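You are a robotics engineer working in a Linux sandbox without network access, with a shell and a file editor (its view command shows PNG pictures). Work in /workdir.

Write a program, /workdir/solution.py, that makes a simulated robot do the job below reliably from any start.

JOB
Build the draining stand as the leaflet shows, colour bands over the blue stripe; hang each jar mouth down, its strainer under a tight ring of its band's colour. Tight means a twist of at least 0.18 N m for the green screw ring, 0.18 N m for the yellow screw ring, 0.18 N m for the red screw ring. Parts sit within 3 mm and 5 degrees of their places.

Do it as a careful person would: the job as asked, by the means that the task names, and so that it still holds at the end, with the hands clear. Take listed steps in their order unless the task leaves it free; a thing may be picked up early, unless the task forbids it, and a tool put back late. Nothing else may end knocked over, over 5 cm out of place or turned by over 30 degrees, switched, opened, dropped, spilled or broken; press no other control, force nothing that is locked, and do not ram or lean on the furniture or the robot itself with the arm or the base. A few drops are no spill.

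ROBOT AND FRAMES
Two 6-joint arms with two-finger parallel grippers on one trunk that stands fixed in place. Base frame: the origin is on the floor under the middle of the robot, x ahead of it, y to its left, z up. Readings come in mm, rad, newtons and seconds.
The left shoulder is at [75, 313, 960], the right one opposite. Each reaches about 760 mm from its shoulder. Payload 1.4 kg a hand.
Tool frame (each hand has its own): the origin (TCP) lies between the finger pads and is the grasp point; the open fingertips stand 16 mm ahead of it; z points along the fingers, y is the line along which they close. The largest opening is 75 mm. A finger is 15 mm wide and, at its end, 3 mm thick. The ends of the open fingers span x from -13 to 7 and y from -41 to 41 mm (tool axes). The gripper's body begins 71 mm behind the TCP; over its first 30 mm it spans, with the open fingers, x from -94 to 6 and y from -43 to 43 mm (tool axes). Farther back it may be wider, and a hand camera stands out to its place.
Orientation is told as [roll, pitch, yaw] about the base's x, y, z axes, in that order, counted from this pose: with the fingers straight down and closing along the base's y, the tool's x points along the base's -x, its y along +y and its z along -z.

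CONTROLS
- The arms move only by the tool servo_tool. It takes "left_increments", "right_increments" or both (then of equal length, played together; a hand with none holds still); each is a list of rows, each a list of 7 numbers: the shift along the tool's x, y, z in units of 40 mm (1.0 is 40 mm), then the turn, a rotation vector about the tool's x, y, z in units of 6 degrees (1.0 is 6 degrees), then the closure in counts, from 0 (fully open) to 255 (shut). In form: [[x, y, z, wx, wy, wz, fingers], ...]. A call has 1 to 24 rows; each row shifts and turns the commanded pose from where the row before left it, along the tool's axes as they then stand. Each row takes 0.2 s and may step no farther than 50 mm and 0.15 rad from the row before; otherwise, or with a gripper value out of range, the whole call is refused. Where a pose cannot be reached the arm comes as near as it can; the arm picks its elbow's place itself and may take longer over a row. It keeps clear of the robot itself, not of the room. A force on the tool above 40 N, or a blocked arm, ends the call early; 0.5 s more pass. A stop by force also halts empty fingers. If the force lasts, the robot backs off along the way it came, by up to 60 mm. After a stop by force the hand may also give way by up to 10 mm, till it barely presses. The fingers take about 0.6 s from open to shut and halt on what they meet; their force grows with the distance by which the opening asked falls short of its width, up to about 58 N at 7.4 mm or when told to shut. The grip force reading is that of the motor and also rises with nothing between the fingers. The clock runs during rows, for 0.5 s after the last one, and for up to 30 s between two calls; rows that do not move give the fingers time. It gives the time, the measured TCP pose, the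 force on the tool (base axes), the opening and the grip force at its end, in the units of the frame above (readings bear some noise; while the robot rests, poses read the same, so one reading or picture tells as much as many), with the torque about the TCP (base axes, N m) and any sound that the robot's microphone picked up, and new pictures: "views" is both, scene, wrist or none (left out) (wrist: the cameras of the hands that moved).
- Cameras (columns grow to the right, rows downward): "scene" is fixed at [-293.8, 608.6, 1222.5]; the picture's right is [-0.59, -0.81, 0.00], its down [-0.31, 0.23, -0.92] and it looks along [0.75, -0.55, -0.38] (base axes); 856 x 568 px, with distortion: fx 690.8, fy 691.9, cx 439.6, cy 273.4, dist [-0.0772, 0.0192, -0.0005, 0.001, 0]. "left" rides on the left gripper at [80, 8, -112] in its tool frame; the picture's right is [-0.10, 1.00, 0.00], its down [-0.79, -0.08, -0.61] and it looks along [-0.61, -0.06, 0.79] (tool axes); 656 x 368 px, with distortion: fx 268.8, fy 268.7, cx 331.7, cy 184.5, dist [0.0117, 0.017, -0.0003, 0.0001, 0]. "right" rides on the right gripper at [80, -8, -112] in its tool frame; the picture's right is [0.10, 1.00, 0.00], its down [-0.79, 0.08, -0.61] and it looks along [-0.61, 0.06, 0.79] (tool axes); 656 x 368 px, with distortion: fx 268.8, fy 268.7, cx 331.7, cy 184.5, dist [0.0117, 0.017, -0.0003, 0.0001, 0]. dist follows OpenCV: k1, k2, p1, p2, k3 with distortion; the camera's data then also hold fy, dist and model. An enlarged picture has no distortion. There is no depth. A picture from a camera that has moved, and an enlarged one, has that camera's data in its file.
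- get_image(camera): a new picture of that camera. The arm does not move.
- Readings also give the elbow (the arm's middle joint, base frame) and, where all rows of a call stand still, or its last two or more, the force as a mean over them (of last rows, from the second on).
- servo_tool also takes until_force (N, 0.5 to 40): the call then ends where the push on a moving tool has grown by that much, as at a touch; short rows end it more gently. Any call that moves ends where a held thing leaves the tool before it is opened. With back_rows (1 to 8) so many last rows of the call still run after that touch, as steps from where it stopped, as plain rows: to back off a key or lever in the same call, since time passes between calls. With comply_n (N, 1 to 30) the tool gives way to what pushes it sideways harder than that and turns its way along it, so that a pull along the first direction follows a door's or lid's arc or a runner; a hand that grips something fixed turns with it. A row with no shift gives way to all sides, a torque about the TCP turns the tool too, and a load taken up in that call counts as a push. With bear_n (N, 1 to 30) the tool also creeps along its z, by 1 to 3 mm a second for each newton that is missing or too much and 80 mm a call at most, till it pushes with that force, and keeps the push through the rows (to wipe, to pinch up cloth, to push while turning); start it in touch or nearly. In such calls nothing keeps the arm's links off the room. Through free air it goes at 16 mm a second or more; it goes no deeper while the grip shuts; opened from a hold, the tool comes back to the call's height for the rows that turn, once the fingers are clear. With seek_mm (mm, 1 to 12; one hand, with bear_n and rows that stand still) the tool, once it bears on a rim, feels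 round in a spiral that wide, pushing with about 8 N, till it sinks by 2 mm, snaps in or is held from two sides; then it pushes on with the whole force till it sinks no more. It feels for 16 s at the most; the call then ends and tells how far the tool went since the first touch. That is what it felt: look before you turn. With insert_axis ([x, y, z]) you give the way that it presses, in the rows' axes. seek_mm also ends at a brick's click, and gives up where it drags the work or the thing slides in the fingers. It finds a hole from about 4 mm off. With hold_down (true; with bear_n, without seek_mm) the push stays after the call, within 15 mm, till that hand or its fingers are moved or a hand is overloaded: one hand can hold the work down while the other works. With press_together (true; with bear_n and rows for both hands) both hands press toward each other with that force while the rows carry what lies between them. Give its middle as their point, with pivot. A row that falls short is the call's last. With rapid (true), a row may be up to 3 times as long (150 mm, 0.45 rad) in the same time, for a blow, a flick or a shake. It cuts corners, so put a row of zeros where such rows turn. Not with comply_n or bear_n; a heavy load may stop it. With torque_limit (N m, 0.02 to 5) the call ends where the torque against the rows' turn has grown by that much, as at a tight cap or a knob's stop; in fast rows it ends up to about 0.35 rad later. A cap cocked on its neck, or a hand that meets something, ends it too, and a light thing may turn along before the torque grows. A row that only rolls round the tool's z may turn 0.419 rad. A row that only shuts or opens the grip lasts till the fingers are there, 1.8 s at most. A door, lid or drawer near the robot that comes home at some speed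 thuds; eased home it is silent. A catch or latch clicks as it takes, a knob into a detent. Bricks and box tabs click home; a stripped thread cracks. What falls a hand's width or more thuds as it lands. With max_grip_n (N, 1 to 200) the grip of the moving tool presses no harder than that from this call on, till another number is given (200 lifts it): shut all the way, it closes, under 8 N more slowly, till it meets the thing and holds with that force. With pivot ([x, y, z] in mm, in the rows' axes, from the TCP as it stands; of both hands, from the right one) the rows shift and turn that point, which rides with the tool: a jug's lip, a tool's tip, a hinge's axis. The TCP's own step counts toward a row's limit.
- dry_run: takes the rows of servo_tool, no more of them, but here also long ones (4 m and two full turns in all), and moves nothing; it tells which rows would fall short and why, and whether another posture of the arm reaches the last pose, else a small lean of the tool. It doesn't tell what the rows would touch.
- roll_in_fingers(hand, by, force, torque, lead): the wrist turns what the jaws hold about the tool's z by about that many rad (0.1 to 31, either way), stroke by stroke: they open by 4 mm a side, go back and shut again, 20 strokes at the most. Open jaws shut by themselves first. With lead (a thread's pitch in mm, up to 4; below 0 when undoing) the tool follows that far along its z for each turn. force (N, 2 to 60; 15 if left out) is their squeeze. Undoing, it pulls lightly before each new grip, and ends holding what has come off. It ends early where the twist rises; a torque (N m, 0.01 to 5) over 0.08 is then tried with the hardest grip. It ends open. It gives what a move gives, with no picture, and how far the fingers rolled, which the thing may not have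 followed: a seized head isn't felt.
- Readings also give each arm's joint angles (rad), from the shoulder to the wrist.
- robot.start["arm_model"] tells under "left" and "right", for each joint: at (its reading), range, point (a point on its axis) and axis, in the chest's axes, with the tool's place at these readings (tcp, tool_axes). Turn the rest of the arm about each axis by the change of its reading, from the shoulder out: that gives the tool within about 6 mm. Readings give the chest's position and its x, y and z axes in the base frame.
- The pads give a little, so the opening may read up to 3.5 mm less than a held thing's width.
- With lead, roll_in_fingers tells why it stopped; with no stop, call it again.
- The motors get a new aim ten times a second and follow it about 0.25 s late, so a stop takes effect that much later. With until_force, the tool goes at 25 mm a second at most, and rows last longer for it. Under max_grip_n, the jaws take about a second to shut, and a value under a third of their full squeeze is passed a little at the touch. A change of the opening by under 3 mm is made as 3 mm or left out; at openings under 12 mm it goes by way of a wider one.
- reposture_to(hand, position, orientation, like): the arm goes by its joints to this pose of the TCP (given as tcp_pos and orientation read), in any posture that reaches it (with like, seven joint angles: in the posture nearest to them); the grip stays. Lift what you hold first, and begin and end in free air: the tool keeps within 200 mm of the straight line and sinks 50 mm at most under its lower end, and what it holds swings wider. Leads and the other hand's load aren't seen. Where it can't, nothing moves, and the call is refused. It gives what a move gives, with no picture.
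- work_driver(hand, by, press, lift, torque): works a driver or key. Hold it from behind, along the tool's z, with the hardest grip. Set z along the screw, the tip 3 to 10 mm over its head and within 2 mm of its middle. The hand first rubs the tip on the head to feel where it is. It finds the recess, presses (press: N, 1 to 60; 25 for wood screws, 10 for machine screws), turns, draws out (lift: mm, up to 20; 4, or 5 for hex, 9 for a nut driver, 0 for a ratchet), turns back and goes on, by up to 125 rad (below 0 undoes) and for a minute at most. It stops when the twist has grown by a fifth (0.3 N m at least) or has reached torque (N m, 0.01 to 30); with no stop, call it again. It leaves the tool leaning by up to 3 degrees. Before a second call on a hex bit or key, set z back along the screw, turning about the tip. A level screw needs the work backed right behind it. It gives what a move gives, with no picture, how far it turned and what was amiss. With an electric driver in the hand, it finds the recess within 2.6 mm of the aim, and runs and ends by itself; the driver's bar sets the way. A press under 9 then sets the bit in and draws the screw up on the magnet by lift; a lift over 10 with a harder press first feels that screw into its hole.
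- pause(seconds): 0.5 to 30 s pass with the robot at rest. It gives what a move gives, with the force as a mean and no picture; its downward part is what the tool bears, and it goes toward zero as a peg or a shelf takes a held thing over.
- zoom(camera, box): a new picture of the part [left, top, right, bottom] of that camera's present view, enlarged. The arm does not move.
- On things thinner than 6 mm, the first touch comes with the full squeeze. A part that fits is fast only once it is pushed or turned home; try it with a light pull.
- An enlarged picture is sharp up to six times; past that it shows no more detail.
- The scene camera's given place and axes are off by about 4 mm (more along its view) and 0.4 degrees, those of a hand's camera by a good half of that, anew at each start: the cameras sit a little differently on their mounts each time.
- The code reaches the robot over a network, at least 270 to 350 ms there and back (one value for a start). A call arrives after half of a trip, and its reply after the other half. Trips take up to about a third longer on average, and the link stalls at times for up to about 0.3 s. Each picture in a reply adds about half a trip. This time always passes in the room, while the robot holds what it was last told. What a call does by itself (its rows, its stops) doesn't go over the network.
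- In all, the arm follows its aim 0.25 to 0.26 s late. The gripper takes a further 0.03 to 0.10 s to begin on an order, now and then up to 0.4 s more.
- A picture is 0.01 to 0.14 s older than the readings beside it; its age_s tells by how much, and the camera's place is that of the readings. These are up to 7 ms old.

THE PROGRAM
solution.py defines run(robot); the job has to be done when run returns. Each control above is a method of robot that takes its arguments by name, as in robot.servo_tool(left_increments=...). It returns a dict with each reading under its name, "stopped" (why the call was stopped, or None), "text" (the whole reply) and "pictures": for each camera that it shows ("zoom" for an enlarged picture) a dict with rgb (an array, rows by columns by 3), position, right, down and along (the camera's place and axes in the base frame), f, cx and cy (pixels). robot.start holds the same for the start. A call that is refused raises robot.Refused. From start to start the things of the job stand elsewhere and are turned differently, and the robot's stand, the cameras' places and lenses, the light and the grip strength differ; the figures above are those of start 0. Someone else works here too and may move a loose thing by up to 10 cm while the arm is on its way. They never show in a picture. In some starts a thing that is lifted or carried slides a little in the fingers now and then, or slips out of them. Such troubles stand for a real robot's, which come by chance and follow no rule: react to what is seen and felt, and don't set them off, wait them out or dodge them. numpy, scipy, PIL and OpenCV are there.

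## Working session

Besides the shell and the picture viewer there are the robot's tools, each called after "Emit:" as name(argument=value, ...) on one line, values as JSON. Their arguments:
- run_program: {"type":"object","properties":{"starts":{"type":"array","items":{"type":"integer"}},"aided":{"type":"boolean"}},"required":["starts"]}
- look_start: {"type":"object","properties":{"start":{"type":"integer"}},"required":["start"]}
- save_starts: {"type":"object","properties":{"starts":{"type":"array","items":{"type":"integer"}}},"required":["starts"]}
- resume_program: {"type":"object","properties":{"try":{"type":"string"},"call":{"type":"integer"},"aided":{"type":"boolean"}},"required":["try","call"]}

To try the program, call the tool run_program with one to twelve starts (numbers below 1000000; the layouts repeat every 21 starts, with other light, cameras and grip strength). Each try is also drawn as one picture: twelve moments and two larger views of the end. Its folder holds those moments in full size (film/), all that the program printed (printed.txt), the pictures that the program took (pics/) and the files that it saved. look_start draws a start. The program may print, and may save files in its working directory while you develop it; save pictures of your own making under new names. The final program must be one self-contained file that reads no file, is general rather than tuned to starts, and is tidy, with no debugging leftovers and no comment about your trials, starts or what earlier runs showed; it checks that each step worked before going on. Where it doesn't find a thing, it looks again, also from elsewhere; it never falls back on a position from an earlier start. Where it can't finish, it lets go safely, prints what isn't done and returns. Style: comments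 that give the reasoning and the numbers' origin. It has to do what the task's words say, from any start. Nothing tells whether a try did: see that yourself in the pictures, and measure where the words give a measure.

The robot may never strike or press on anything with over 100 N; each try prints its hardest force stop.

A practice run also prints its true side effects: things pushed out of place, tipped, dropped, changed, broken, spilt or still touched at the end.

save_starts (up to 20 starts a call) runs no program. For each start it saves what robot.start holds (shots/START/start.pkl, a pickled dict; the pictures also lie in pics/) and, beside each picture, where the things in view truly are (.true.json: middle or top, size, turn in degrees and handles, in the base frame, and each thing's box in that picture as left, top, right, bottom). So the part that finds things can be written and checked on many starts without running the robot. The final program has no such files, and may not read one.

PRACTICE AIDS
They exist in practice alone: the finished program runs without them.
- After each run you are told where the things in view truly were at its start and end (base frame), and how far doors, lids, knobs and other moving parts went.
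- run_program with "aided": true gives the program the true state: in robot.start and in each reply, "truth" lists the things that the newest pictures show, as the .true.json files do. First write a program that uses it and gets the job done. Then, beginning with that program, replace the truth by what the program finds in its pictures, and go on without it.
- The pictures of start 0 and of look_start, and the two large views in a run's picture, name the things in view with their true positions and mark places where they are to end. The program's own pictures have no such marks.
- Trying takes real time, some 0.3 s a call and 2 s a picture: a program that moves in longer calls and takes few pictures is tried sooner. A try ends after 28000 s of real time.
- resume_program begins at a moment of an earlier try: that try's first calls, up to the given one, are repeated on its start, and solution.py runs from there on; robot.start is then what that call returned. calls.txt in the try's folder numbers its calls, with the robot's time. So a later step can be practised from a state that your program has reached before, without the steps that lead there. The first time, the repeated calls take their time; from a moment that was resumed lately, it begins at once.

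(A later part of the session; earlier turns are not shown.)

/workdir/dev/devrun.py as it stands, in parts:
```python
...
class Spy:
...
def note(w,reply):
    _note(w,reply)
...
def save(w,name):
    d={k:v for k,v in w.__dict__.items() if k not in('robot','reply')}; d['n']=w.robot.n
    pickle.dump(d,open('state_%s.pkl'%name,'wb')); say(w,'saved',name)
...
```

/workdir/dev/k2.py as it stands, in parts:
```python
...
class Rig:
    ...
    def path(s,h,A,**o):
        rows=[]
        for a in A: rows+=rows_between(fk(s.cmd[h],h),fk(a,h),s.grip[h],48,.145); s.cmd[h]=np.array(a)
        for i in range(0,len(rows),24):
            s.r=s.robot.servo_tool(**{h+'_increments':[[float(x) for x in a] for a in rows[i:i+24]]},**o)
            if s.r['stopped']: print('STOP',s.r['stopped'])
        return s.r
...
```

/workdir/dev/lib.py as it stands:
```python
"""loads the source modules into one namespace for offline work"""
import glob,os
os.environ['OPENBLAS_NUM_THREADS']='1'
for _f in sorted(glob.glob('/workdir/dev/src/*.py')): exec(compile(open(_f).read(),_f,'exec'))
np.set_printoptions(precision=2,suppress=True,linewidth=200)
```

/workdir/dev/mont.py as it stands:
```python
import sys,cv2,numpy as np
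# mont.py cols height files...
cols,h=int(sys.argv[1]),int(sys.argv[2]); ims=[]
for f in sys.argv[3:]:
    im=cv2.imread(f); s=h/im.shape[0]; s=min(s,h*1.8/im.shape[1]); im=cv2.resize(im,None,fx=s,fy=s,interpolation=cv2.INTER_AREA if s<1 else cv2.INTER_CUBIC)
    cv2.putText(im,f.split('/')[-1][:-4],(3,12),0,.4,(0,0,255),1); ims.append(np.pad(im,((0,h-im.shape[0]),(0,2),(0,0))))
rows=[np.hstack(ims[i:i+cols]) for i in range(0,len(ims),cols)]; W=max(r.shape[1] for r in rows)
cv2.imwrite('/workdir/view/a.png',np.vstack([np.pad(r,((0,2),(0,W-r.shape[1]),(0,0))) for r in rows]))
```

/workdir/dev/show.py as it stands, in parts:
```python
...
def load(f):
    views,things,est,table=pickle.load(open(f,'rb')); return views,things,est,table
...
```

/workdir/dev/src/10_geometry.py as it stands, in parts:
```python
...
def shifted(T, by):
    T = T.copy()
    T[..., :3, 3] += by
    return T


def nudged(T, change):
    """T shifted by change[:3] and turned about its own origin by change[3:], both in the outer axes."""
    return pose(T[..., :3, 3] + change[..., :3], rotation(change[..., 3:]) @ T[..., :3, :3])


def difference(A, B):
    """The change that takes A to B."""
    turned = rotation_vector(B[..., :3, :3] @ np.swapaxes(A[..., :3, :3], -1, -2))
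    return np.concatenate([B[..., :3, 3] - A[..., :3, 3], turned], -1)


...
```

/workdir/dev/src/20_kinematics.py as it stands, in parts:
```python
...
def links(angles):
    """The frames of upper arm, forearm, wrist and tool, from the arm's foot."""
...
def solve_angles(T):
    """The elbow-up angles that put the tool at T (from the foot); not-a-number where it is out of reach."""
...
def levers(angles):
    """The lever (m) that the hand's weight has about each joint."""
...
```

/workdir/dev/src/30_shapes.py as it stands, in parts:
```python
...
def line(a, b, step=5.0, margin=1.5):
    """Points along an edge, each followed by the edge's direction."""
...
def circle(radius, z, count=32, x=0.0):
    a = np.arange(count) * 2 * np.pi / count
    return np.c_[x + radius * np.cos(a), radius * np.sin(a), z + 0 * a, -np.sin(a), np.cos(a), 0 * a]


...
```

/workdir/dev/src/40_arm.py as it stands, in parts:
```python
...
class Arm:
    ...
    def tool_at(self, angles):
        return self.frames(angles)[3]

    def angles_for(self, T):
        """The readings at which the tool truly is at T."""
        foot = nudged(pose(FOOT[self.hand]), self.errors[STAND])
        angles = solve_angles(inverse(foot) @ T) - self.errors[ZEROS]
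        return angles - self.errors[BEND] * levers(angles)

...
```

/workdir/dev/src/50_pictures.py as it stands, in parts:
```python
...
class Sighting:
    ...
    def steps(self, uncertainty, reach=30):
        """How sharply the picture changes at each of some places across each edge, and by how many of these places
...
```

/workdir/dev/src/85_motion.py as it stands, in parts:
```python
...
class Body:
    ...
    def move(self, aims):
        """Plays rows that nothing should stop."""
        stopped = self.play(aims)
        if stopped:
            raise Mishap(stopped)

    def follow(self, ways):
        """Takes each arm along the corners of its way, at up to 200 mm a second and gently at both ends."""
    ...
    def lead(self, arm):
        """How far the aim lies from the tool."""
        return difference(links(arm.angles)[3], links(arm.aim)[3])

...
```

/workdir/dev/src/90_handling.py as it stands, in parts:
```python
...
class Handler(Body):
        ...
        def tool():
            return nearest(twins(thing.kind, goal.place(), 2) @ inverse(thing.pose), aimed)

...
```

```bash
cd /workdir/runs/013_start0; head -18 printed.txt | cut -c1-200; sed -n '/^# \[340/,/^# \[374/p' trace.txt | cut -c1-190; python ../../dev/mont.py 3 240 m02[7-9]*.jpg m030*.jpg m0340*.jpg  m0377*.jpg
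```

```text
[245 0s] pick right strainer 38 0.47848238461911996 0.002082602619490486
[251 430s] recognise strainer [ 434. -227.  752.] merit 0.82 [-0.3  0.2  0.7  0.1  0.1 -0.2]
[253 432s] measure r:strainer 80 62% wob [ 0.1 -0.1 -0.  -0.  -0.  -0. ]
[266 450s] recognise strainer held merit 0.51 [ 0.8  0.3 -3.   0.  -0.9 -0.1]
[272 461s] recognise strainer held merit 0.81 [ 0.1  0.3  0.5 -0.1  0.5 -0.1]
[272 461s] recognise jar [371. -75. 786.] merit 0.61 [ 2.1 -0.6  1.  -0.   0.  -0.1]
[275 464s] measure r:strainer 68 85% r:jar 227 53% l:strainer 79 65% l:jar 238 48% wob [-0.1 -0.  -0.3 -0.  -0.  -0. ] [ 0.1  0.  -0.1  0.   0.   0. ]
[275 464s] off [  2.7   0.1 -62.5   0.4  -0.   -0.4]
[285 475s] measure r:strainer 70 87% r:jar 181 55% l:strainer 77 27% l:jar 230 47% wob [-0.2 -0.1 -0.  -0.   0.   0. ] [ 0.2  0.  -0.2  0.   0.   0. ]
[285 475s] off [ -1.8   0.3 -27.3  -0.3   0.2  -0.3]
[296 490s] short 5.385293505774939
[303 497s] recognise strainer [374. -75. 833.] merit 0.81 [-0.5  0.1  1.6 -1.2 -0.3 -0.8]
[306 500s] measure r:strainer 81 62% r:jar 132 49% l:strainer 80 74% l:jar 117 53% wob [-0.3  0.1 -0.3  0.   0.   0. ] [ 0.3 -0.1  0.   0.  -0.   0. ]
[306 500s] placed [ 0.2 -0.4 -1.5  1.3  0.3  0.7]
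[306 500s] [('sprouting jar', [370.0, -69.0, 786.0], 91.0, 0), ('mesh strainer', [556.0, -284.0, 751.0], -175.0, 0), ('sprouting jar', [646.0, -256.0, 796.0], 46.0, 0), ('mesh strainer', [780.0, -371.
[306 500s] saved strainer
[306 500s] pick left ring 46 0.7541304970501432 17.99972742915931
[311 515s] recognise ring [346. 223. 743.] merit 0.89 [ 0.9 -0.5  0.2 -0.   0.  -0.1]
# [340 555s] measure l:ring 75 57% l:jar 135 52% l:strainer 40 90% r:ring 59 68% r:jar 152 50% r:strainer 51 45% wob [ 0.1  0.1 -0.3  0.  -0.   0. ] [-0.2  0.  -0.  -0.  -0.   0. ]
# [340 555s] off [  0.   -0.9 -22.4  -1.   -0.   -0.2]
341 558s servo_tool l rows 1 sum [ 0.7  1.4  5.9  0.2 -1.6  0.3] grip 255 -> p [372.0, -65.7, 860.6] w 45.1 f [-1.6, 0.8, 0.3] t [-0.01, -0.02, 0.03] 
342 559s servo_tool l rows 1 sum [-1.3  0.5  0.2 -0.2 -0.3  0. ] grip 255 -> p [372.7, -68.0, 860.4] w 45.1 f [-0.5, 2.1, -0.3] t [0.0, 0.01, 0.01] 
343 560s servo_tool l rows 1 sum [ 1.5  0.2 -1.3  0.1  0.3 -0.4] grip 255 -> p [373.1, -67.1, 861.3] w 45.1 f [-3.7, 3.5, -0.6] t [0.0, -0.07, -0.01] 
344 561s servo_tool l rows 2 sum [ 3.6  0.   9.  -0.3  0.7 -0.1] grip 255 -> p [374.0, -68.6, 860.8] w 45.1 f [0.6, 0.2, 0.4] t [0.0, 0.01, -0.01] 
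# [344 561s] short 14.263035232936545
345 562s servo_tool l rows 1 sum [-3.  -1.2 -4.7 -0.1 -0.5  0.3] grip 255 -> p [372.6, -68.0, 859.0] w 45.1 f [0.9, -0.8, -0.5] t [0.0, -0.03, -0.01] 
346 563s servo_tool l rows 1 sum [ -5.3   0.6 -14.1  -0.2  -0.4   0.1] grip 255 -> p [372.6, -67.0, 869.4] w 45.1 f [-1.5, 1.5, -1.3] t [-0.03, -0.01, 0.01] 
# [349 564s] measure l:ring 75 55% l:jar 124 57% l:strainer 44 80% r:ring 61 61% r:jar 154 49% r:strainer 45 44% wob [ 0.2  0.1 -0.2  0.  -0.   0. ] [-0.2 -0.1  0.  -0.  -0.   0. ]
# [349 564s] off [  0.2   0.2 -22.4  -0.2   0.2  -0.1]
350 567s servo_tool l rows 1 sum [-0.3  0.  -1.1  0.6 -0.3  0.1] grip 255 -> p [372.9, -67.6, 874.2] w 45.1 f [-2.0, 3.2, -0.8] t [-0.02, -0.04, 0.0] 
351 568s servo_tool l rows 1 sum [ 3.3 -0.5  6.3  0.3  0.7 -0.5] grip 255 -> p [371.9, -68.1, 872.6] w 45.1 f [-1.7, 2.1, 0.1] t [-0.02, 0.0, -0.06] 
352 569s servo_tool l rows 1 sum [ 2.4  2.   1.3 -0.3  0.6 -0.3] grip 255 -> p [372.9, -66.8, 870.9] w 45.1 f [0.5, -0.9, -0.1] t [-0.01, 0.03, 0.01] 
# [355 571s] measure l:ring 75 56% l:jar 122 61% l:strainer 44 82% r:ring 61 66% r:jar 154 43% r:strainer 49 53% wob [-0.2 -0.1 -0.2  0.   0.  -0. ] [-0.1  0.   0.1 -0.  -0.   0. ]
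# [355 571s] off [  0.6   0.3 -23.6  -0.1  -0.   -0. ]
356 573s servo_tool l rows 1 sum [ 3.1 -0.2 10.4  0.3 -0.3  0.3] grip 255 -> p [372.9, -66.1, 860.8] w 45.1 f [1.1, -0.9, 0.5] t [-0.01, 0.09, 0.01] 
357 574s servo_tool l rows 1 sum [-1.6  0.8 -0.8  0.1 -0.4  0.2] grip 255 -> p [372.3, -67.0, 859.3] w 45.1 f [-3.9, 3.6, -0.1] t [-0.05, 0.0, -0.01] 
358 575s servo_tool l rows 1 sum [ 0.   2.3 -3.5 -0.6  0.2  0. ] grip 255 -> p [376.4, -66.8, 863.2] w 45.1 f [3.0, -4.6, 0.6] t [0.07, 0.03, -0.02] 
359 576s servo_tool l rows 1 sum [ 0.4 -4.5  2.2  0.2  0.1 -0. ] grip 255 -> p [372.4, -65.7, 857.7] w 45.1 f [1.0, -1.1, 0.6] t [-0.01, 0.01, 0.0] 
360 578s servo_tool l rows 1 sum [-2.6  1.1 -4.2 -0.1 -0.4 -0. ] grip 255 -> p [372.7, -66.3, 860.1] w 45.1 f [0.1, 0.6, -0.7] t [-0.02, -0.01, 0.01] 
361 579s servo_tool l rows 1 sum [ 0.1  1.5 -0.2 -0.1 -0.5 -0.2] grip 255 -> p [374.3, -66.3, 861.1] w 45.1 f [3.5, -4.8, -0.5] t [0.03, 0.01, -0.02] 
362 580s servo_tool l rows 1 sum [ 1.3 -1.7  2.8  0.2  1.   0.1] grip 255 -> p [374.3, -66.6, 863.7] w 45.1 f [2.9, -3.9, 1.4] t [0.04, 0.0, 0.0] 
363 581s servo_tool l rows 2 sum [ 2.2 -1.5  6.9 -0.  -0.1  0.2] grip 255 -> p [372.3, -66.5, 856.6] w 45.1 f [-1.9, 2.5, -0.2] t [0.0, 0.04, -0.06] 
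364 582s servo_tool l rows 2 sum [ 1.5  0.9  5.8 -0.  -0.  -0.1] grip 255 -> p [372.1, -66.7, 851.1] w 45.1 f [-3.1, 3.9, -0.3] t [0.01, 0.02, 0.01] 
365 584s servo_tool l rows 2 sum [ 1.2 -0.   3.9 -0.  -0.   0. ] grip 255 -> p [372.4, -66.5, 849.6] w 45.1 f [-0.7, 0.5, 1.9] t [0.11, 0.03, -0.02] 
366 585s servo_tool l rows 2 sum [ 1.2 -0.   3.7 -0.  -0.   0. ] grip 255 -> p [372.7, -66.4, 849.5] w 45.1 f [0.0, 0.3, 3.2] t [0.14, 0.11, 0.0] 
367 586s servo_tool l rows 2 sum [ 1.3 -0.1  3.8 -0.  -0.   0. ] grip 255 -> p [373.3, -66.4, 849.1] w 45.1 f [0.7, -0.1, 4.4] t [0.16, 0.07, 0.0] 
# [367 586s] short 2.494000925502064
368 588s servo_tool l rows 2 sum [ -2.6  -1.1 -12.8   0.1  -0.2   0.1] grip 255 -> p [372.9, -65.9, 850.1] w 45.1 f [1.5, -2.3, 1.2] t [0.01, 0.0, 0.01] 
369 589s servo_tool l rows 1 sum [0. 0. 0. 0. 0. 0.] grip 65 -> p [372.1, -65.5, 848.9] w 56.0 f [1.36, -1.52, 0.06] t [-0.04, -0.04, 0.03] 
370 591s servo_tool l rows 3 sum [ -5.8   0.6 -15.7  -0.2  -0.4   0.1] grip 65 -> p [371.9, -65.3, 860.4] w 56.0 f [-0.8, 1.0, -1.9] t [-0.05, -0.02, 0.03] 
371 593s servo_tool l rows 5 sum [-15.5   0.  -50.5   0.    0.   -0. ] grip 65 -> p [371.2, -65.3, 911.7] w 56.0 f [-2.1, 3.9, -1.7] t [-0.03, -0.01, 0.0] 
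# [374 594s] recognise ring [373. -74. 837.] merit 0.99 [-0.4 -0.7  3.4 -0.5  0.3 -0. ]
```

View /workdir/view/a.png

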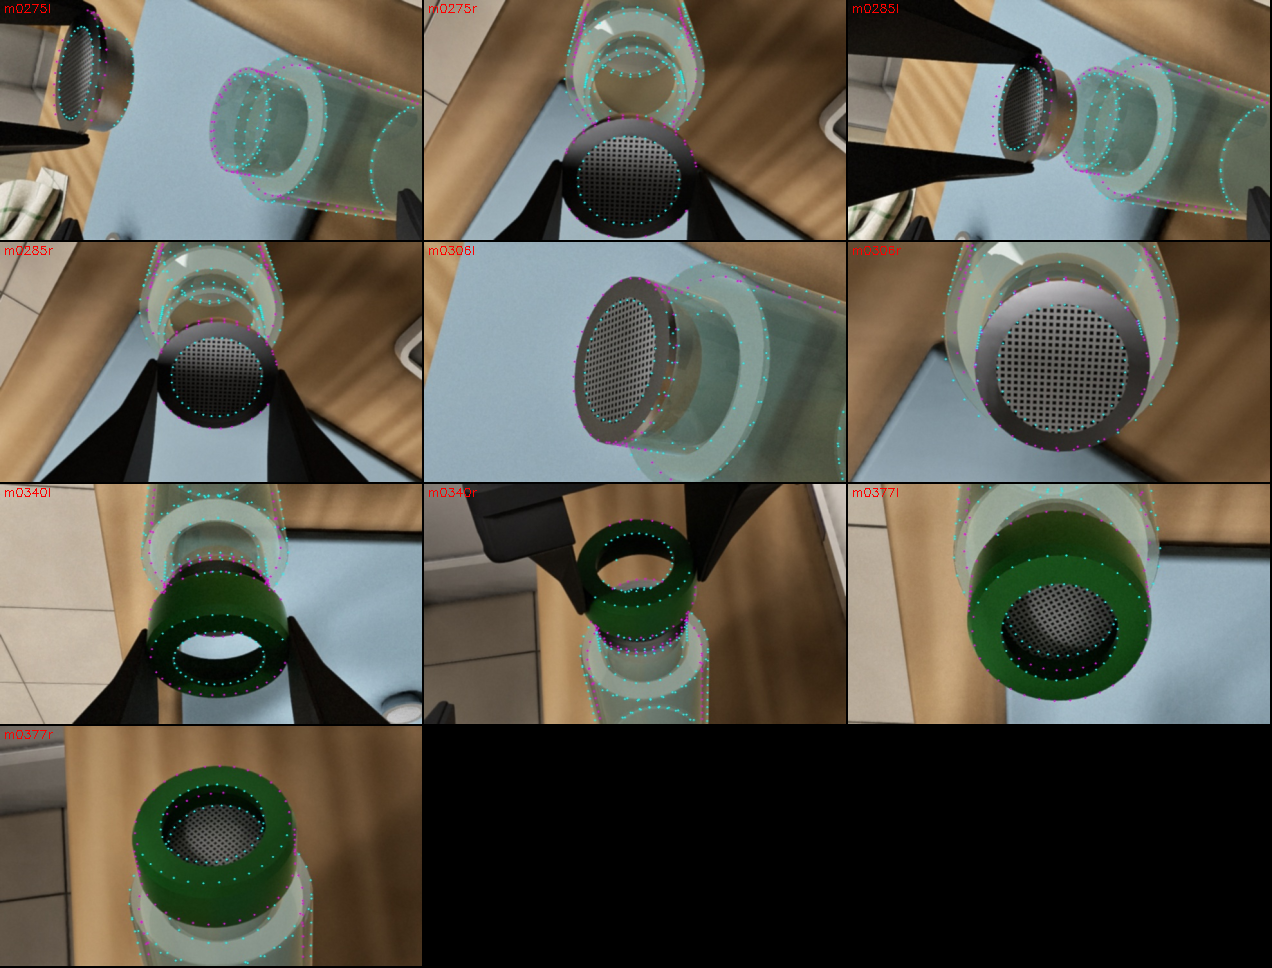

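```bash
cd /workdir/dev && cat > lagplot.py <<'E'
from lib import *
import sys
D=np.vstack([np.loadtxt(f'/workdir/runs/{r}/lag.txt') for r in sys.argv[1:]])
img=np.full((2*330,6*215,3),255,np.uint8)
for h in (0,1):
    d=D[D[:,1]==h]; aim,q=d[:,2:8],d[:,8:14]; dq=np.diff(q,axis=0)/DEG; lead=(aim-q)[1:]/DEG; lv=levers(q)[1:]
    for j in range(6):
        mv=np.abs(dq[:,j])>.06
        A=np.c_[np.sign(dq[:,j]),np.ones(len(dq)),lv[:,j]]
        c=np.linalg.lstsq(A[mv],lead[mv,j],rcond=None)[0]; r=lead[:,j]-A[:,1:]@c[1:]
        print(HANDS[h],j+1,'delta %.3f const %.3f lever %.2f'%tuple(c),'res %.3f'%np.median(np.abs((lead[:,j]-A@c)[mv])))
        x=np.arcsinh(dq[:,j]/.1)*16+107+215*j; y=165+330*h-r*280
        cv2.line(img,(215*j,165+330*h),(215*j+210,165+330*h),(200,200,200)); cv2.line(img,(215*j+107,330*h),(215*j+107,330*h+325),(200,200,200))
        for k in (-.4,-.2,.2,.4): cv2.line(img,(215*j,int(165+330*h-k*280)),(215*j+210,int(165+330*h-k*280)),(235,235,235))
        for a,b in zip(x,y): cv2.circle(img,(int(a),int(np.clip(b,330*h,330*h+329))),1,(200,0,0),-1)
cv2.imwrite('/workdir/view/a.png',img)
E
python lagplot.py 011_start0 012_start0 013_start0
```

```text
left 1 delta 0.029 const -0.007 lever 0.00 res 0.087
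left 2 delta 0.252 const -0.183 lever 0.94 res 0.258
left 3 delta 0.143 const -0.803 lever 1.53 res 0.334
left 4 delta 0.272 const 0.314 lever -11.07 res 0.376
left 5 delta 0.074 const -0.039 lever 3.53 res 0.128
left 6 delta 0.040 const -0.166 lever 0.00 res 0.171
right 1 delta 0.030 const 0.048 lever 0.00 res 0.082
right 2 delta 0.266 const -0.432 lever 2.06 res 0.134
right 3 delta 0.134 const -1.288 lever 4.53 res 0.159
right 4 delta 0.083 const 0.060 lever 0.96 res 0.167
right 5 delta 0.058 const 0.081 lever -6.49 res 0.097
right 6 delta 0.098 const 0.107 lever 0.00 res 0.125
```

View /workdir/view/a.png

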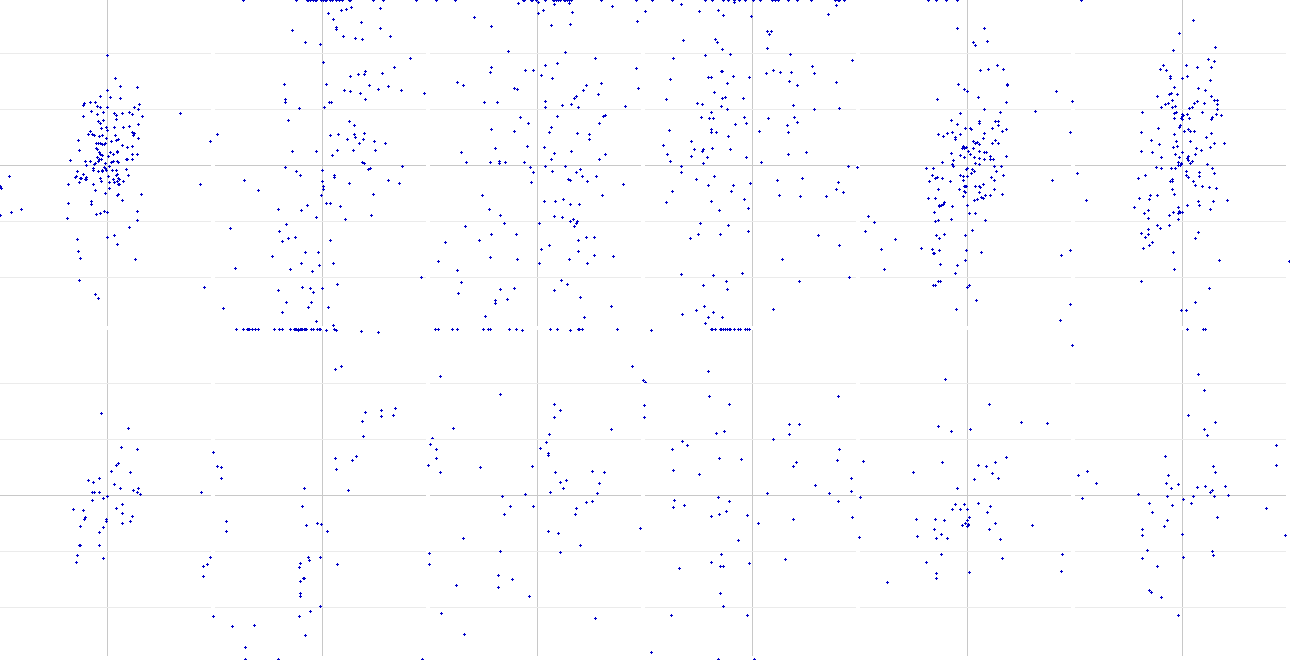

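```bash
cat > /workdir/solution.py <<'E'
import sys; sys.path.insert(0,'/workdir/dev')
from devrun import *
def run(robot):
    w=Handler(Spy(robot)); rng=np.random.default_rng(1); L,R=w.arms.values(); log=[]
    for post in ((-30,20,95,55,5,20),(-25,45,55,45,-15,-30)):
        base={L:np.array(post)*DEG,R:np.array(post)*DEG*[-1,1,1,1,-1,-1]}
        for a in base: base[a]=solve_angles(shifted(links(base[a])[3],(190+735-960-links(base[a])[3][2,3])*UP))
        w.follow({a:[base[a]] for a in base})
        x=np.zeros(6); s=np.ones(6)
        for i in range(70):
            s=np.where((rng.random(6)<.2)|(x*s>1.3),-s,s); x=x+s*rng.choice([0,.06,.12,.12,.25,.5],6)
            w.move({a:[base[a]+x*DEG] for a in base})
            row=[np.r_[a.aim,a.angles,a.force,a.torque] for a in base]
            w.note(w.robot.pause(seconds=1.0))
            log.append([np.r_[r,a.angles,a.force,a.torque] for r,a in zip(row,base)])
    np.save('steps.npy',np.array(log))
E
```

```text
(no output)
```

Emit:
run_program(starts=[0,5,12])

```text
start 0: the program ran to its end; ended at 430 s after 282 calls; force stops 0; side effects: none; picture: runs/014_start0/film.png
truly, at the start (base frame, mm): drip dish middle [540.0, 90.0, 746.0], turned -90.0 degrees; holed bar middle [513.0, 490.0, 765.0], turned -2.0 degrees; stand leg middle [599.0, 377.0, 785.0], turned -92.0 degrees; stand leg middle [597.0, 317.0, 785.0], turned -92.0 degrees; sprouting jar middle [425.0, 72.0, 786.0], turned -129.0 degrees; mesh strainer middle [556.0, -284.0, 751.0], turned -175.0 degrees; sprouting jar middle [646.0, -256.0, 796.0], turned 46.0 degrees; mesh strainer middle [780.0, -371.0, 741.0], turned 47.0 degrees; sprouting jar middle [644.0, -43.0, 762.0], turned 4.0 degrees; mesh strainer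 middle [430.0, -221.0, 751.0], turned -97.0 degrees; green screw ring middle [341.0, 226.0, 743.0], turned -156.0 degrees; yellow screw ring middle [409.0, 383.0, 753.0], turned -92.0 degrees; red screw ring middle [499.0, 380.0, 753.0], turned -92.0 degrees; draining stand parts board middle [510.0, 410.0, 748.0], turned -92.0 degrees; draining stand parts board middle [508.0, -247.0, 740.0], turned -88.0 degrees
truly, at the end (base frame, mm): drip dish middle [540.0, 90.0, 746.0], turned -90.0 degrees; holed bar middle [513.0, 490.0, 765.0], turned -2.0 degrees; stand leg middle [599.0, 377.0, 785.0], turned -92.0 degrees; stand leg middle [597.0, 317.0, 785.0], turned -92.0 degrees; sprouting jar middle [425.0, 72.0, 786.0], turned -129.0 degrees; mesh strainer middle [556.0, -284.0, 751.0], turned -175.0 degrees; sprouting jar middle [646.0, -256.0, 796.0], turned 46.0 degrees; mesh strainer middle [780.0, -371.0, 741.0], turned 47.0 degrees; sprouting jar middle [644.0, -43.0, 762.0], turned 4.0 degrees; mesh strainer middle [430.0, -221.0, 751.0], turned -97.0 degrees; green screw ring middle [341.0, 226.0, 743.0], turned -156.0 degrees; yellow screw ring middle [409.0, 383.0, 753.0], turned -92.0 degrees; red screw ring middle [499.0, 380.0, 753.0], turned -92.0 degrees; draining stand parts board middle [508.0, -247.0, 740.0], turned -88.0 degrees; draining stand leaflet middle [858.0, 81.0, 868.0], turned -82.0 degrees; draining stand parts board middle [510.0, 410.0, 748.0], turned -92.0 degrees

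start 5: the program ran to its end; ended at 399 s after 282 calls; force stops 0; side effects: none; picture: runs/014_start5/film.png
truly, at the start (base frame, mm): drip dish middle [407.0, 94.0, 746.0], turned -81.0 degrees; holed bar middle [402.0, 501.0, 765.0], turned 0.0 degrees; stand leg middle [492.0, 391.0, 785.0], turned -90.0 degrees; stand leg middle [493.0, 331.0, 785.0], turned -90.0 degrees; sprouting jar middle [508.0, -36.0, 763.0], turned 173.0 degrees; mesh strainer middle [480.0, -245.0, 751.0], turned 1.0 degrees; sprouting jar middle [279.0, -20.0, 762.0], turned 177.0 degrees; mesh strainer middle [590.0, -200.0, 741.0], turned 72.0 degrees; sprouting jar middle [425.0, -344.0, 796.0], turned 95.0 degrees; mesh strainer middle [665.0, -276.0, 741.0], turned -61.0 degrees; green screw ring middle [309.0, 322.0, 753.0], turned -64.0 degrees; yellow screw ring middle [302.0, 391.0, 753.0], turned -90.0 degrees; red screw ring middle [392.0, 391.0, 753.0], turned -90.0 degrees; napkin middle [581.0, -493.0, 757.0], its own corners [[689.0, -496.0, 741.0], [591.0, -458.0, 735.0], [471.0, -468.0, 736.0], [561.0, -552.0, 736.0]], 16% lying open; draining stand parts board middle [394.0, -232.0, 740.0], turned -94.0 degrees; draining stand parts board middle [402.0, 421.0, 748.0], turned -90.0 degrees
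truly, at the end (base frame, mm): drip dish middle [407.0, 94.0, 746.0], turned -81.0 degrees; holed bar middle [402.0, 501.0, 765.0], turned 0.0 degrees; stand leg middle [492.0, 391.0, 785.0], turned -90.0 degrees; stand leg middle [493.0, 331.0, 785.0], turned -90.0 degrees; sprouting jar middle [508.0, -36.0, 763.0], turned 173.0 degrees; mesh strainer middle [480.0, -245.0, 751.0], turned 1.0 degrees; sprouting jar middle [279.0, -20.0, 762.0], turned 177.0 degrees; mesh strainer middle [590.0, -200.0, 741.0], turned 72.0 degrees; sprouting jar middle [425.0, -344.0, 796.0], turned 95.0 degrees; mesh strainer middle [665.0, -276.0, 741.0], turned -61.0 degrees; green screw ring middle [309.0, 322.0, 753.0], turned -64.0 degrees; yellow screw ring middle [302.0, 391.0, 753.0], turned -90.0 degrees; red screw ring middle [392.0, 391.0, 753.0], turned -90.0 degrees; draining stand leaflet middle [744.0, 72.0, 868.0], turned -84.0 degrees; draining stand parts board middle [394.0, -232.0, 740.0], turned -94.0 degrees; draining stand parts board middle [402.0, 421.0, 748.0], turned -90.0 degrees

start 12: the program ran to its end; ended at 407 s after 282 calls; force stops 0; side effects: none; picture: runs/014_start12/film.png
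truly, at the start (base frame, mm): drip dish middle [454.0, 142.0, 746.0], turned -82.0 degrees; holed bar middle [464.0, 542.0, 765.0], turned 2.0 degrees; stand leg middle [558.0, 436.0, 785.0], turned -88.0 degrees; stand leg middle [561.0, 376.0, 785.0], turned -88.0 degrees; sprouting jar middle [640.0, -217.0, 786.0], turned 10.0 degrees; mesh strainer middle [548.0, -169.0, 751.0], turned 87.0 degrees; sprouting jar middle [413.0, -382.0, 762.0], turned -9.0 degrees; mesh strainer middle [657.0, -361.0, 741.0], turned -99.0 degrees; sprouting jar middle [546.0, -75.0, 796.0], turned 52.0 degrees; mesh strainer middle [302.0, -143.0, 749.0], turned 155.0 degrees; green screw ring middle [330.0, 332.0, 751.0], turned 28.0 degrees; yellow screw ring middle [368.0, 428.0, 753.0], turned -88.0 degrees; red screw ring middle [458.0, 432.0, 753.0], turned -88.0 degrees; draining stand parts board middle [467.0, 462.0, 748.0], turned -88.0 degrees; draining stand parts board middle [457.0, -170.0, 740.0], turned -91.0 degrees; napkin middle [631.0, -443.0, 757.0], its own corners [[739.0, -446.0, 741.0], [641.0, -408.0, 735.0], [521.0, -418.0, 736.0], [611.0, -502.0, 736.0]], 16% lying open
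truly, at the end (base frame, mm): drip dish middle [454.0, 142.0, 746.0], turned -82.0 degrees; holed bar middle [464.0, 542.0, 765.0], turned 2.0 degrees; stand leg middle [558.0, 436.0, 785.0], turned -88.0 degrees; stand leg middle [561.0, 376.0, 785.0], turned -88.0 degrees; sprouting jar middle [640.0, -217.0, 786.0], turned 10.0 degrees; mesh strainer middle [548.0, -169.0, 751.0], turned 87.0 degrees; sprouting jar middle [413.0, -382.0, 762.0], turned -9.0 degrees; mesh strainer middle [657.0, -361.0, 741.0], turned -99.0 degrees; sprouting jar middle [546.0, -75.0, 796.0], turned 52.0 degrees; mesh strainer middle [302.0, -143.0, 749.0], turned 155.0 degrees; green screw ring middle [330.0, 332.0, 751.0], turned 28.0 degrees; yellow screw ring middle [368.0, 428.0, 753.0], turned -88.0 degrees; red screw ring middle [458.0, 432.0, 753.0], turned -88.0 degrees; draining stand leaflet middle [737.0, 155.0, 868.0], turned -90.0 degrees; draining stand parts board middle [457.0, -170.0, 740.0], turned -91.0 degrees; napkin middle [631.0, -443.0, 757.0], its own corners [[739.0, -446.0, 741.0], [641.0, -408.0, 735.0], [521.0, -418.0, 736.0], [611.0, -502.0, 736.0]], 16% lying open
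```

```bash
cd /workdir/dev && cat > stepplot.py <<'E'
from lib import *
import sys
img=np.full((6*175,1300,3),255,np.uint8)
d=np.load(f'/workdir/runs/{sys.argv[1]}/steps.npy')[:70,int(sys.argv[2])]
aim,q0,q1=d[:,:6]/DEG,d[:,6:12]/DEG,d[:,18:24]/DEG
for j in range(6):
    m=aim[:,j].mean(); y=lambda v:int(175*j+87-(v-m)*48); o=(q1[:,j]-aim[:,j]).mean()
    for i in range(len(d)-1):
        x=10+18*i
        cv2.line(img,(x,y(aim[i,j])),(x+18,y(aim[i,j])),(0,0,0)); cv2.line(img,(x+18,y(aim[i,j])),(x+18,y(aim[i+1,j])),(180,180,180))
        cv2.line(img,(x+5,y(q0[i,j]-o)),(x+16,y(q1[i,j]-o)),(0,0,255),2)
    print(j+1,'offset %.2f'%o,'creep rms %.3f'%(q1-q0)[:,j].std())
cv2.imwrite('/workdir/view/a.png',img)
E
python stepplot.py 014_start0 0
```

```text
1 offset -0.03 creep rms 0.066
2 offset -0.08 creep rms 0.040
3 offset 0.13 creep rms 0.066
4 offset 0.02 creep rms 0.066
5 offset -0.03 creep rms 0.051
6 offset -0.03 creep rms 0.058
```

View /workdir/view/a.png

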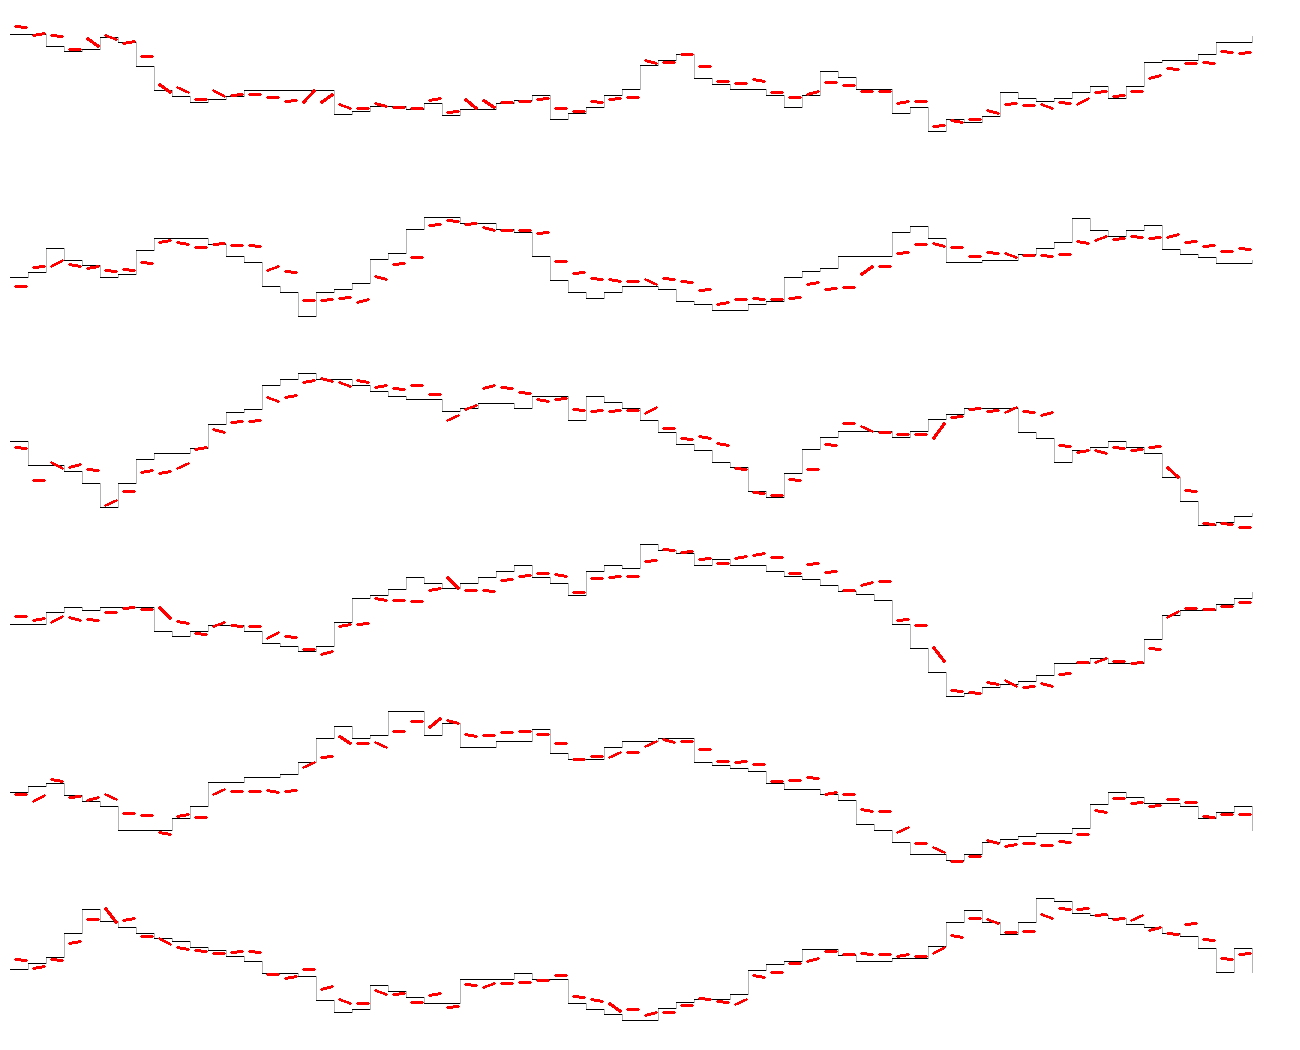

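```bash
cd /workdir/dev && python - <<'E'
from lib import *
SS=np.array([1,1,1,1/DEG,1/DEG,1/DEG])
for r in ('014_start0','014_start5','014_start12'):
  D=np.load(f'/workdir/runs/{r}/steps.npy')
  for h in (0,1):
    d=D[:,h]; c=difference(links(d[:,6:12])[3],links(d[:,18:24])[3])*SS
    print(r,h,'creep rms',c.std(0),'median',np.median(np.abs(c),0),'max',np.abs(c).max(0))
d=np.load(f'/workdir/runs/014_start0/steps.npy')[:,0]
c=difference(links(d[:,6:12])[3],links(d[:,18:24])[3])*SS
for i in range(5,24): print(c[i].round(2),((d[i,18:24]-d[i,6:12])/DEG).round(2),d[i,12:15],d[i,24:27])
E
```

```text
014_start0 0 creep rms [0.24 0.38 0.27 0.05 0.05 0.07] median [0.1 0.1 0.1 0.  0.  0. ] max [1.   1.8  1.1  0.28 0.18 0.41]
014_start0 1 creep rms [0.19 0.33 0.3  0.05 0.06 0.06] median [0.1 0.1 0.1 0.  0.  0. ] max [0.8  1.6  1.6  0.15 0.26 0.23]
014_start5 0 creep rms [0.25 0.42 0.31 0.05 0.06 0.06] median [0.1 0.1 0.1 0.  0.  0. ] max [1.1  2.4  1.5  0.19 0.31 0.29]
014_start5 1 creep rms [0.28 0.39 0.4  0.06 0.07 0.07] median [0.1 0.1 0.1 0.  0.  0. ] max [1.4  1.7  2.7  0.29 0.55 0.26]
014_start12 0 creep rms [0.26 0.38 0.33 0.05 0.06 0.06] median [0.1 0.1 0.1 0.  0.  0. ] max [1.1  2.   2.1  0.16 0.26 0.24]
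014_start12 1 creep rms [0.18 0.27 0.35 0.04 0.06 0.05] median [0.1 0.1 0.1 0.  0.  0. ] max [0.9  1.3  1.6  0.16 0.2  0.23]
[-0.7  -0.1  -0.3   0.09  0.07  0.23] [-0.08 -0.02  0.09  0.   -0.1  -0.3 ] [ 2.9 -2.6  1. ] [-0.26 -0.04 -0.46]
[ 0.1  0.2 -0.  -0.  -0.   0. ] [ 0.03 -0.    0.    0.    0.01  0.03] [-1.2 -0.1  0.2] [ 0.21 -0.29 -0.17]
[-0.1  0.1  0.  -0.  -0.   0. ] [ 0.01 -0.03  0.04 -0.01  0.    0.01] [ 0.4  0.5 -1. ] [0.12 0.12 0.22]
[ 0.   -1.3  -0.4  -0.06 -0.11 -0.05] [-0.18  0.04  0.04 -0.21 -0.03 -0.13] [ 1.6 -1.1  0.4] [ 0.48 -0.32  0.14]
[-0.7  -0.5  -0.2  -0.03  0.04 -0.07] [-0.1  -0.05  0.11 -0.05  0.05 -0.04] [-1.4  1.1 -0.6] [-0.75  0.33  0.18]
[-0.1 -0.  -0.1 -0.  -0.  -0. ] [-0.01 -0.02  0.04 -0.03 -0.   -0.01] [ 0.6 -1.4 -0.2] [ 0.65 -0.42  0.23]
[-0.6  -0.9   0.2  -0.07  0.09 -0.13] [-0.12  0.02 -0.07  0.09  0.11 -0.01] [-2.9  1.6 -1.4] [ 0.07 -0.07  0.15]
[ 0.   0.1 -0.1 -0.  -0.  -0. ] [ 0.01 -0.01  0.03 -0.02  0.    0.01] [ 0.6 -0.6  0. ] [ 0.64 -0.49  0.34]
[-0.1  0.   0.   0.   0.  -0. ] [-0.01 -0.02  0.03 -0.01 -0.   -0.01] [ 1.2 -0.4 -0.2] [ 0.75 -0.49  0.2 ]
[-0.    0.1  -0.1   0.09  0.07 -0.  ] [-0.01  0.09 -0.1   0.12 -0.04  0.  ] [ 1.2 -0.3  0.2] [ 0.76 -0.47  0.21]
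[-0.   0.2 -0.1  0.   0.  -0. ] [ 0.03 -0.02  0.05 -0.03  0.    0.03] [ 1.3 -0.8  0.3] [ 0.81 -0.3   0.15]
[ 0.4   1.1  -0.2  -0.07  0.09  0.21] [ 0.24 -0.01  0.06 -0.01  0.11  0.01] [-2.7  1.6 -0.8] [ 0.43 -0.21 -0.14]
[ 0.7   0.9   0.2  -0.   -0.    0.11] [ 0.18  0.02 -0.08  0.06  0.01  0.07] [ 1.9 -0.8  0.6] [ 0.04 -0.16 -0.04]
[-0.   -0.2   0.1   0.12 -0.05  0.02] [-0.08  0.03 -0.07  0.04 -0.14 -0.08] [-0.5  1.2 -0.3] [-0.16  0.5  -0.27]
[ 0.1   0.1  -0.2   0.04  0.04  0.  ] [ 0.01  0.07 -0.04  0.03 -0.02  0.02] [ 3.2 -0.3  0.8] [0.33 0.01 0.43]
[-0.1  -0.1   0.1   0.07 -0.09  0.02] [-0.07 -0.05  0.04 -0.04 -0.12 -0.07] [-2.7  0.9 -0.7] [-0.6   0.25 -0.17]
[ 0.1  0.   0.  -0.  -0.   0. ] [ 0.01  0.02 -0.03  0.01  0.    0.01] [-1.   1.3 -0.5] [-0.88  0.59 -0.2 ]
[0. 0. 0. 0. 0. 0.] [0. 0. 0. 0. 0. 0.] [1.  0.6 0.2] [ 0.11 -0.03  0.25]
[-0.2  -0.1  -0.2  -0.11  0.13 -0.03] [ 0.04  0.04 -0.    0.03  0.17  0.05] [ 2.7 -1.9  0.7] [ 0.56 -0.21  0.46]
```

```bash
cd /workdir/dev && python - <<'E'
from lib import *
img=np.full((2*430,3*430,3),255,np.uint8)
for j in range(6):
    ox,oy=215+430*(j%3),215+430*(j//3)
    for k in np.arange(-.8,.81,.2):
        cv2.line(img,(int(ox+k*240),oy-205),(int(ox+k*240),oy+205),(225,225,225) if abs(k)>.01 else (120,120,120)); cv2.line(img,(ox-205,int(oy+k*240)),(ox+205,int(oy+k*240)),(225,225,225) if abs(k)>.01 else (120,120,120))
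    cv2.line(img,(ox-205,oy+205),(ox+205,oy-205),(180,180,180)); o=[]
    for r,col in zip(('014_start0','014_start5','014_start12'),((255,0,0),(0,150,0),(0,0,255))):
        D=np.load(f'/workdir/runs/{r}/steps.npy')
        for h in (0,1):
          for part in (D[:70,h],D[70:,h]):
            aim,q=part[:,j]/DEG,part[:,18+j]/DEG; c=(aim-q).mean(); x=aim[1:]-q[:-1]-c; y=np.diff(q); o.append(c)
            for a,b in zip(x,y): cv2.circle(img,(int(ox+np.clip(a,-.87,.87)*240),int(oy-np.clip(b,-.87,.87)*240)),1,col,-1)
    print(j+1,np.array(o))
cv2.imwrite('/workdir/view/a.png',img)
E
```

```text
1 [ 0.03  0.   -0.01 -0.08  0.04 -0.01 -0.03 -0.07  0.04  0.06  0.07 -0.  ]
2 [ 0.08  0.07  0.04 -0.02  0.09  0.12  0.05  0.13  0.01 -0.11 -0.15 -0.14]
3 [-0.13 -0.19 -0.07 -0.18 -0.14 -0.32 -0.07 -0.29 -0.02 -0.04  0.13  0.12]
4 [-0.02 -0.02  0.05  0.07  0.01  0.12 -0.03  0.07 -0.03 -0.05 -0.01 -0.05]
5 [ 0.03  0.   -0.06 -0.02  0.08 -0.04 -0.04 -0.02  0.06 -0.   -0.03 -0.07]
6 [ 0.03  0.01  0.01 -0.    0.02 -0.04 -0.03 -0.03 -0.03 -0.02 -0.07 -0.05]
```

View /workdir/view/a.png

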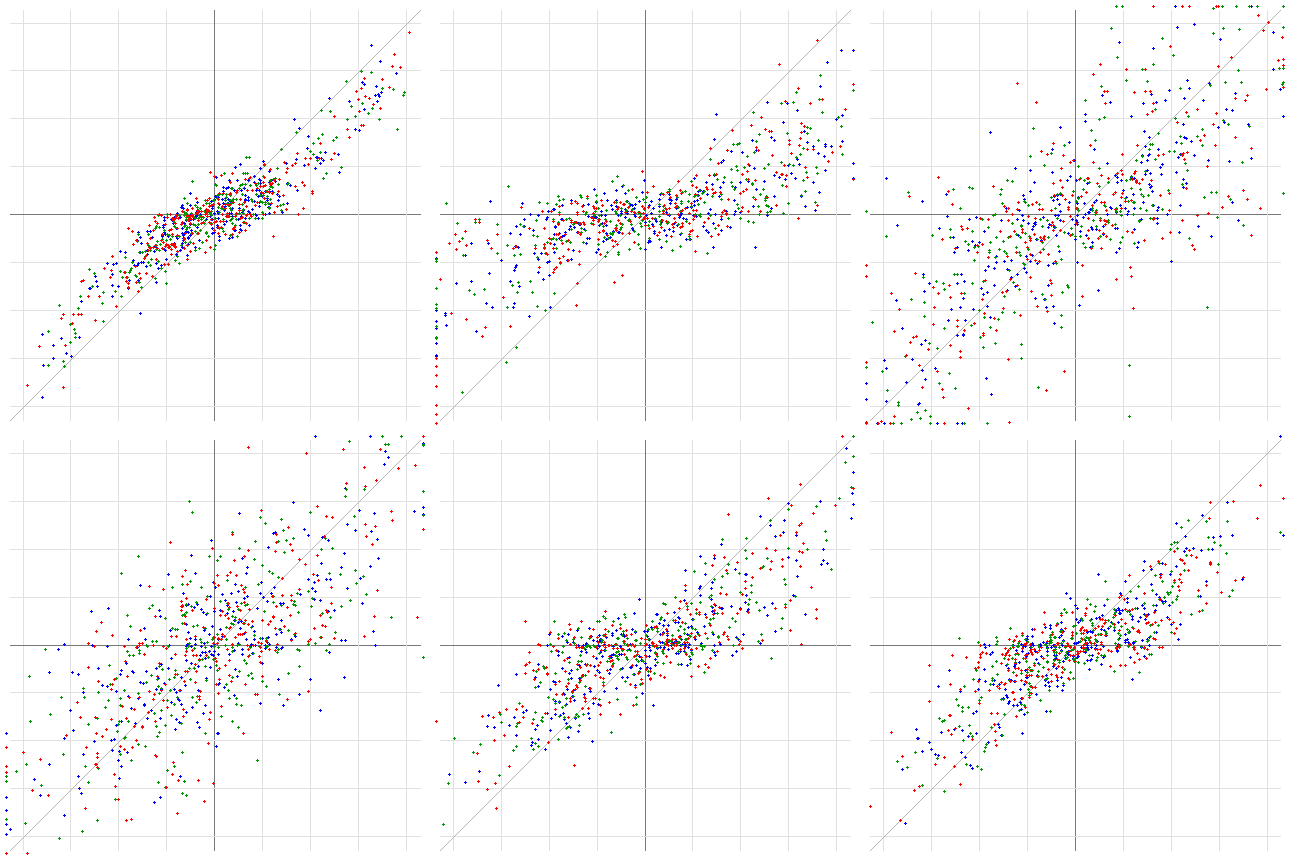

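```bash
cat > /workdir/solution.py <<'E'
import sys; sys.path.insert(0,'/workdir/dev')
from devrun import *
DELTA=np.array([.12,.25,.1,.1,.14,.13])*DEG
def run(robot):
    w=Handler(Spy(robot)); rng=np.random.default_rng(int(robot.start['left_tcp_pos'][0]*10)); L,R=w.arms.values(); log=[]
    for post in ((-30,20,95,55,5,20),(-25,45,55,45,-15,-30)):
        base={L:np.array(post)*DEG,R:np.array(post)*DEG*[-1,1,1,1,-1,-1]}
        for a in base: base[a]=solve_angles(shifted(links(base[a])[3],(190+735-960-links(base[a])[3][2,3])*UP))
        for i in range(30):
            law=i%5
            w.follow({a:[solve_angles(shifted(links(base[a])[3],30*UP))] for a in base})
            T={a:nudged(a.tool_at(base[a]),np.r_[rng.normal(0,2,2),0,rng.normal(0,.5*DEG,3)]) for a in base}
            errs={a:[] for a in base}
            for k in range(5):
                aims={}
                for a in base:
                    ch=difference(a.tool(),T[a])
                    if k: 
                        if law!=4: ch[2]*=.3; ch[3:]*=.5
                        else: ch[2]=-2; ch[3:]*=.5
                    n=3 if k==0 else 1
                    an=a.angles_for(nudged(a.tool(),np.linspace(0,1,n+1)[:,None]*ch)); d=an[-1]-an[0]
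                    if law==0: extra=0
                    elif law in(1,4):
                        hd=np.tanh((an[-1]-an[-2])/(.1*DEG)); tn=(hd-a.heading)*np.abs(hd); a.heading=a.heading+tn; extra=.5*STICKING*tn
                    else:
                        s=np.tanh(d/(.08*DEG)); extra=(DELTA*s-(a.aim-a.angles))*np.abs(s)*(1 if law==2 else .5)
                    p=a.aim+an[1:]-an[0]+extra; aims[a]=np.vstack([p,p[-1:]])
                w.move(aims)
                for a in base: errs[a].append(difference(a.tool(),T[a]))
            w.note(w.robot.pause(seconds=.7))
            for a in base: log.append((law,np.array(errs[a]+[difference(a.tool(),T[a])])))
    pickle.dump(log,open('laws.pkl','wb'))
E
```

```text
(no output)
```

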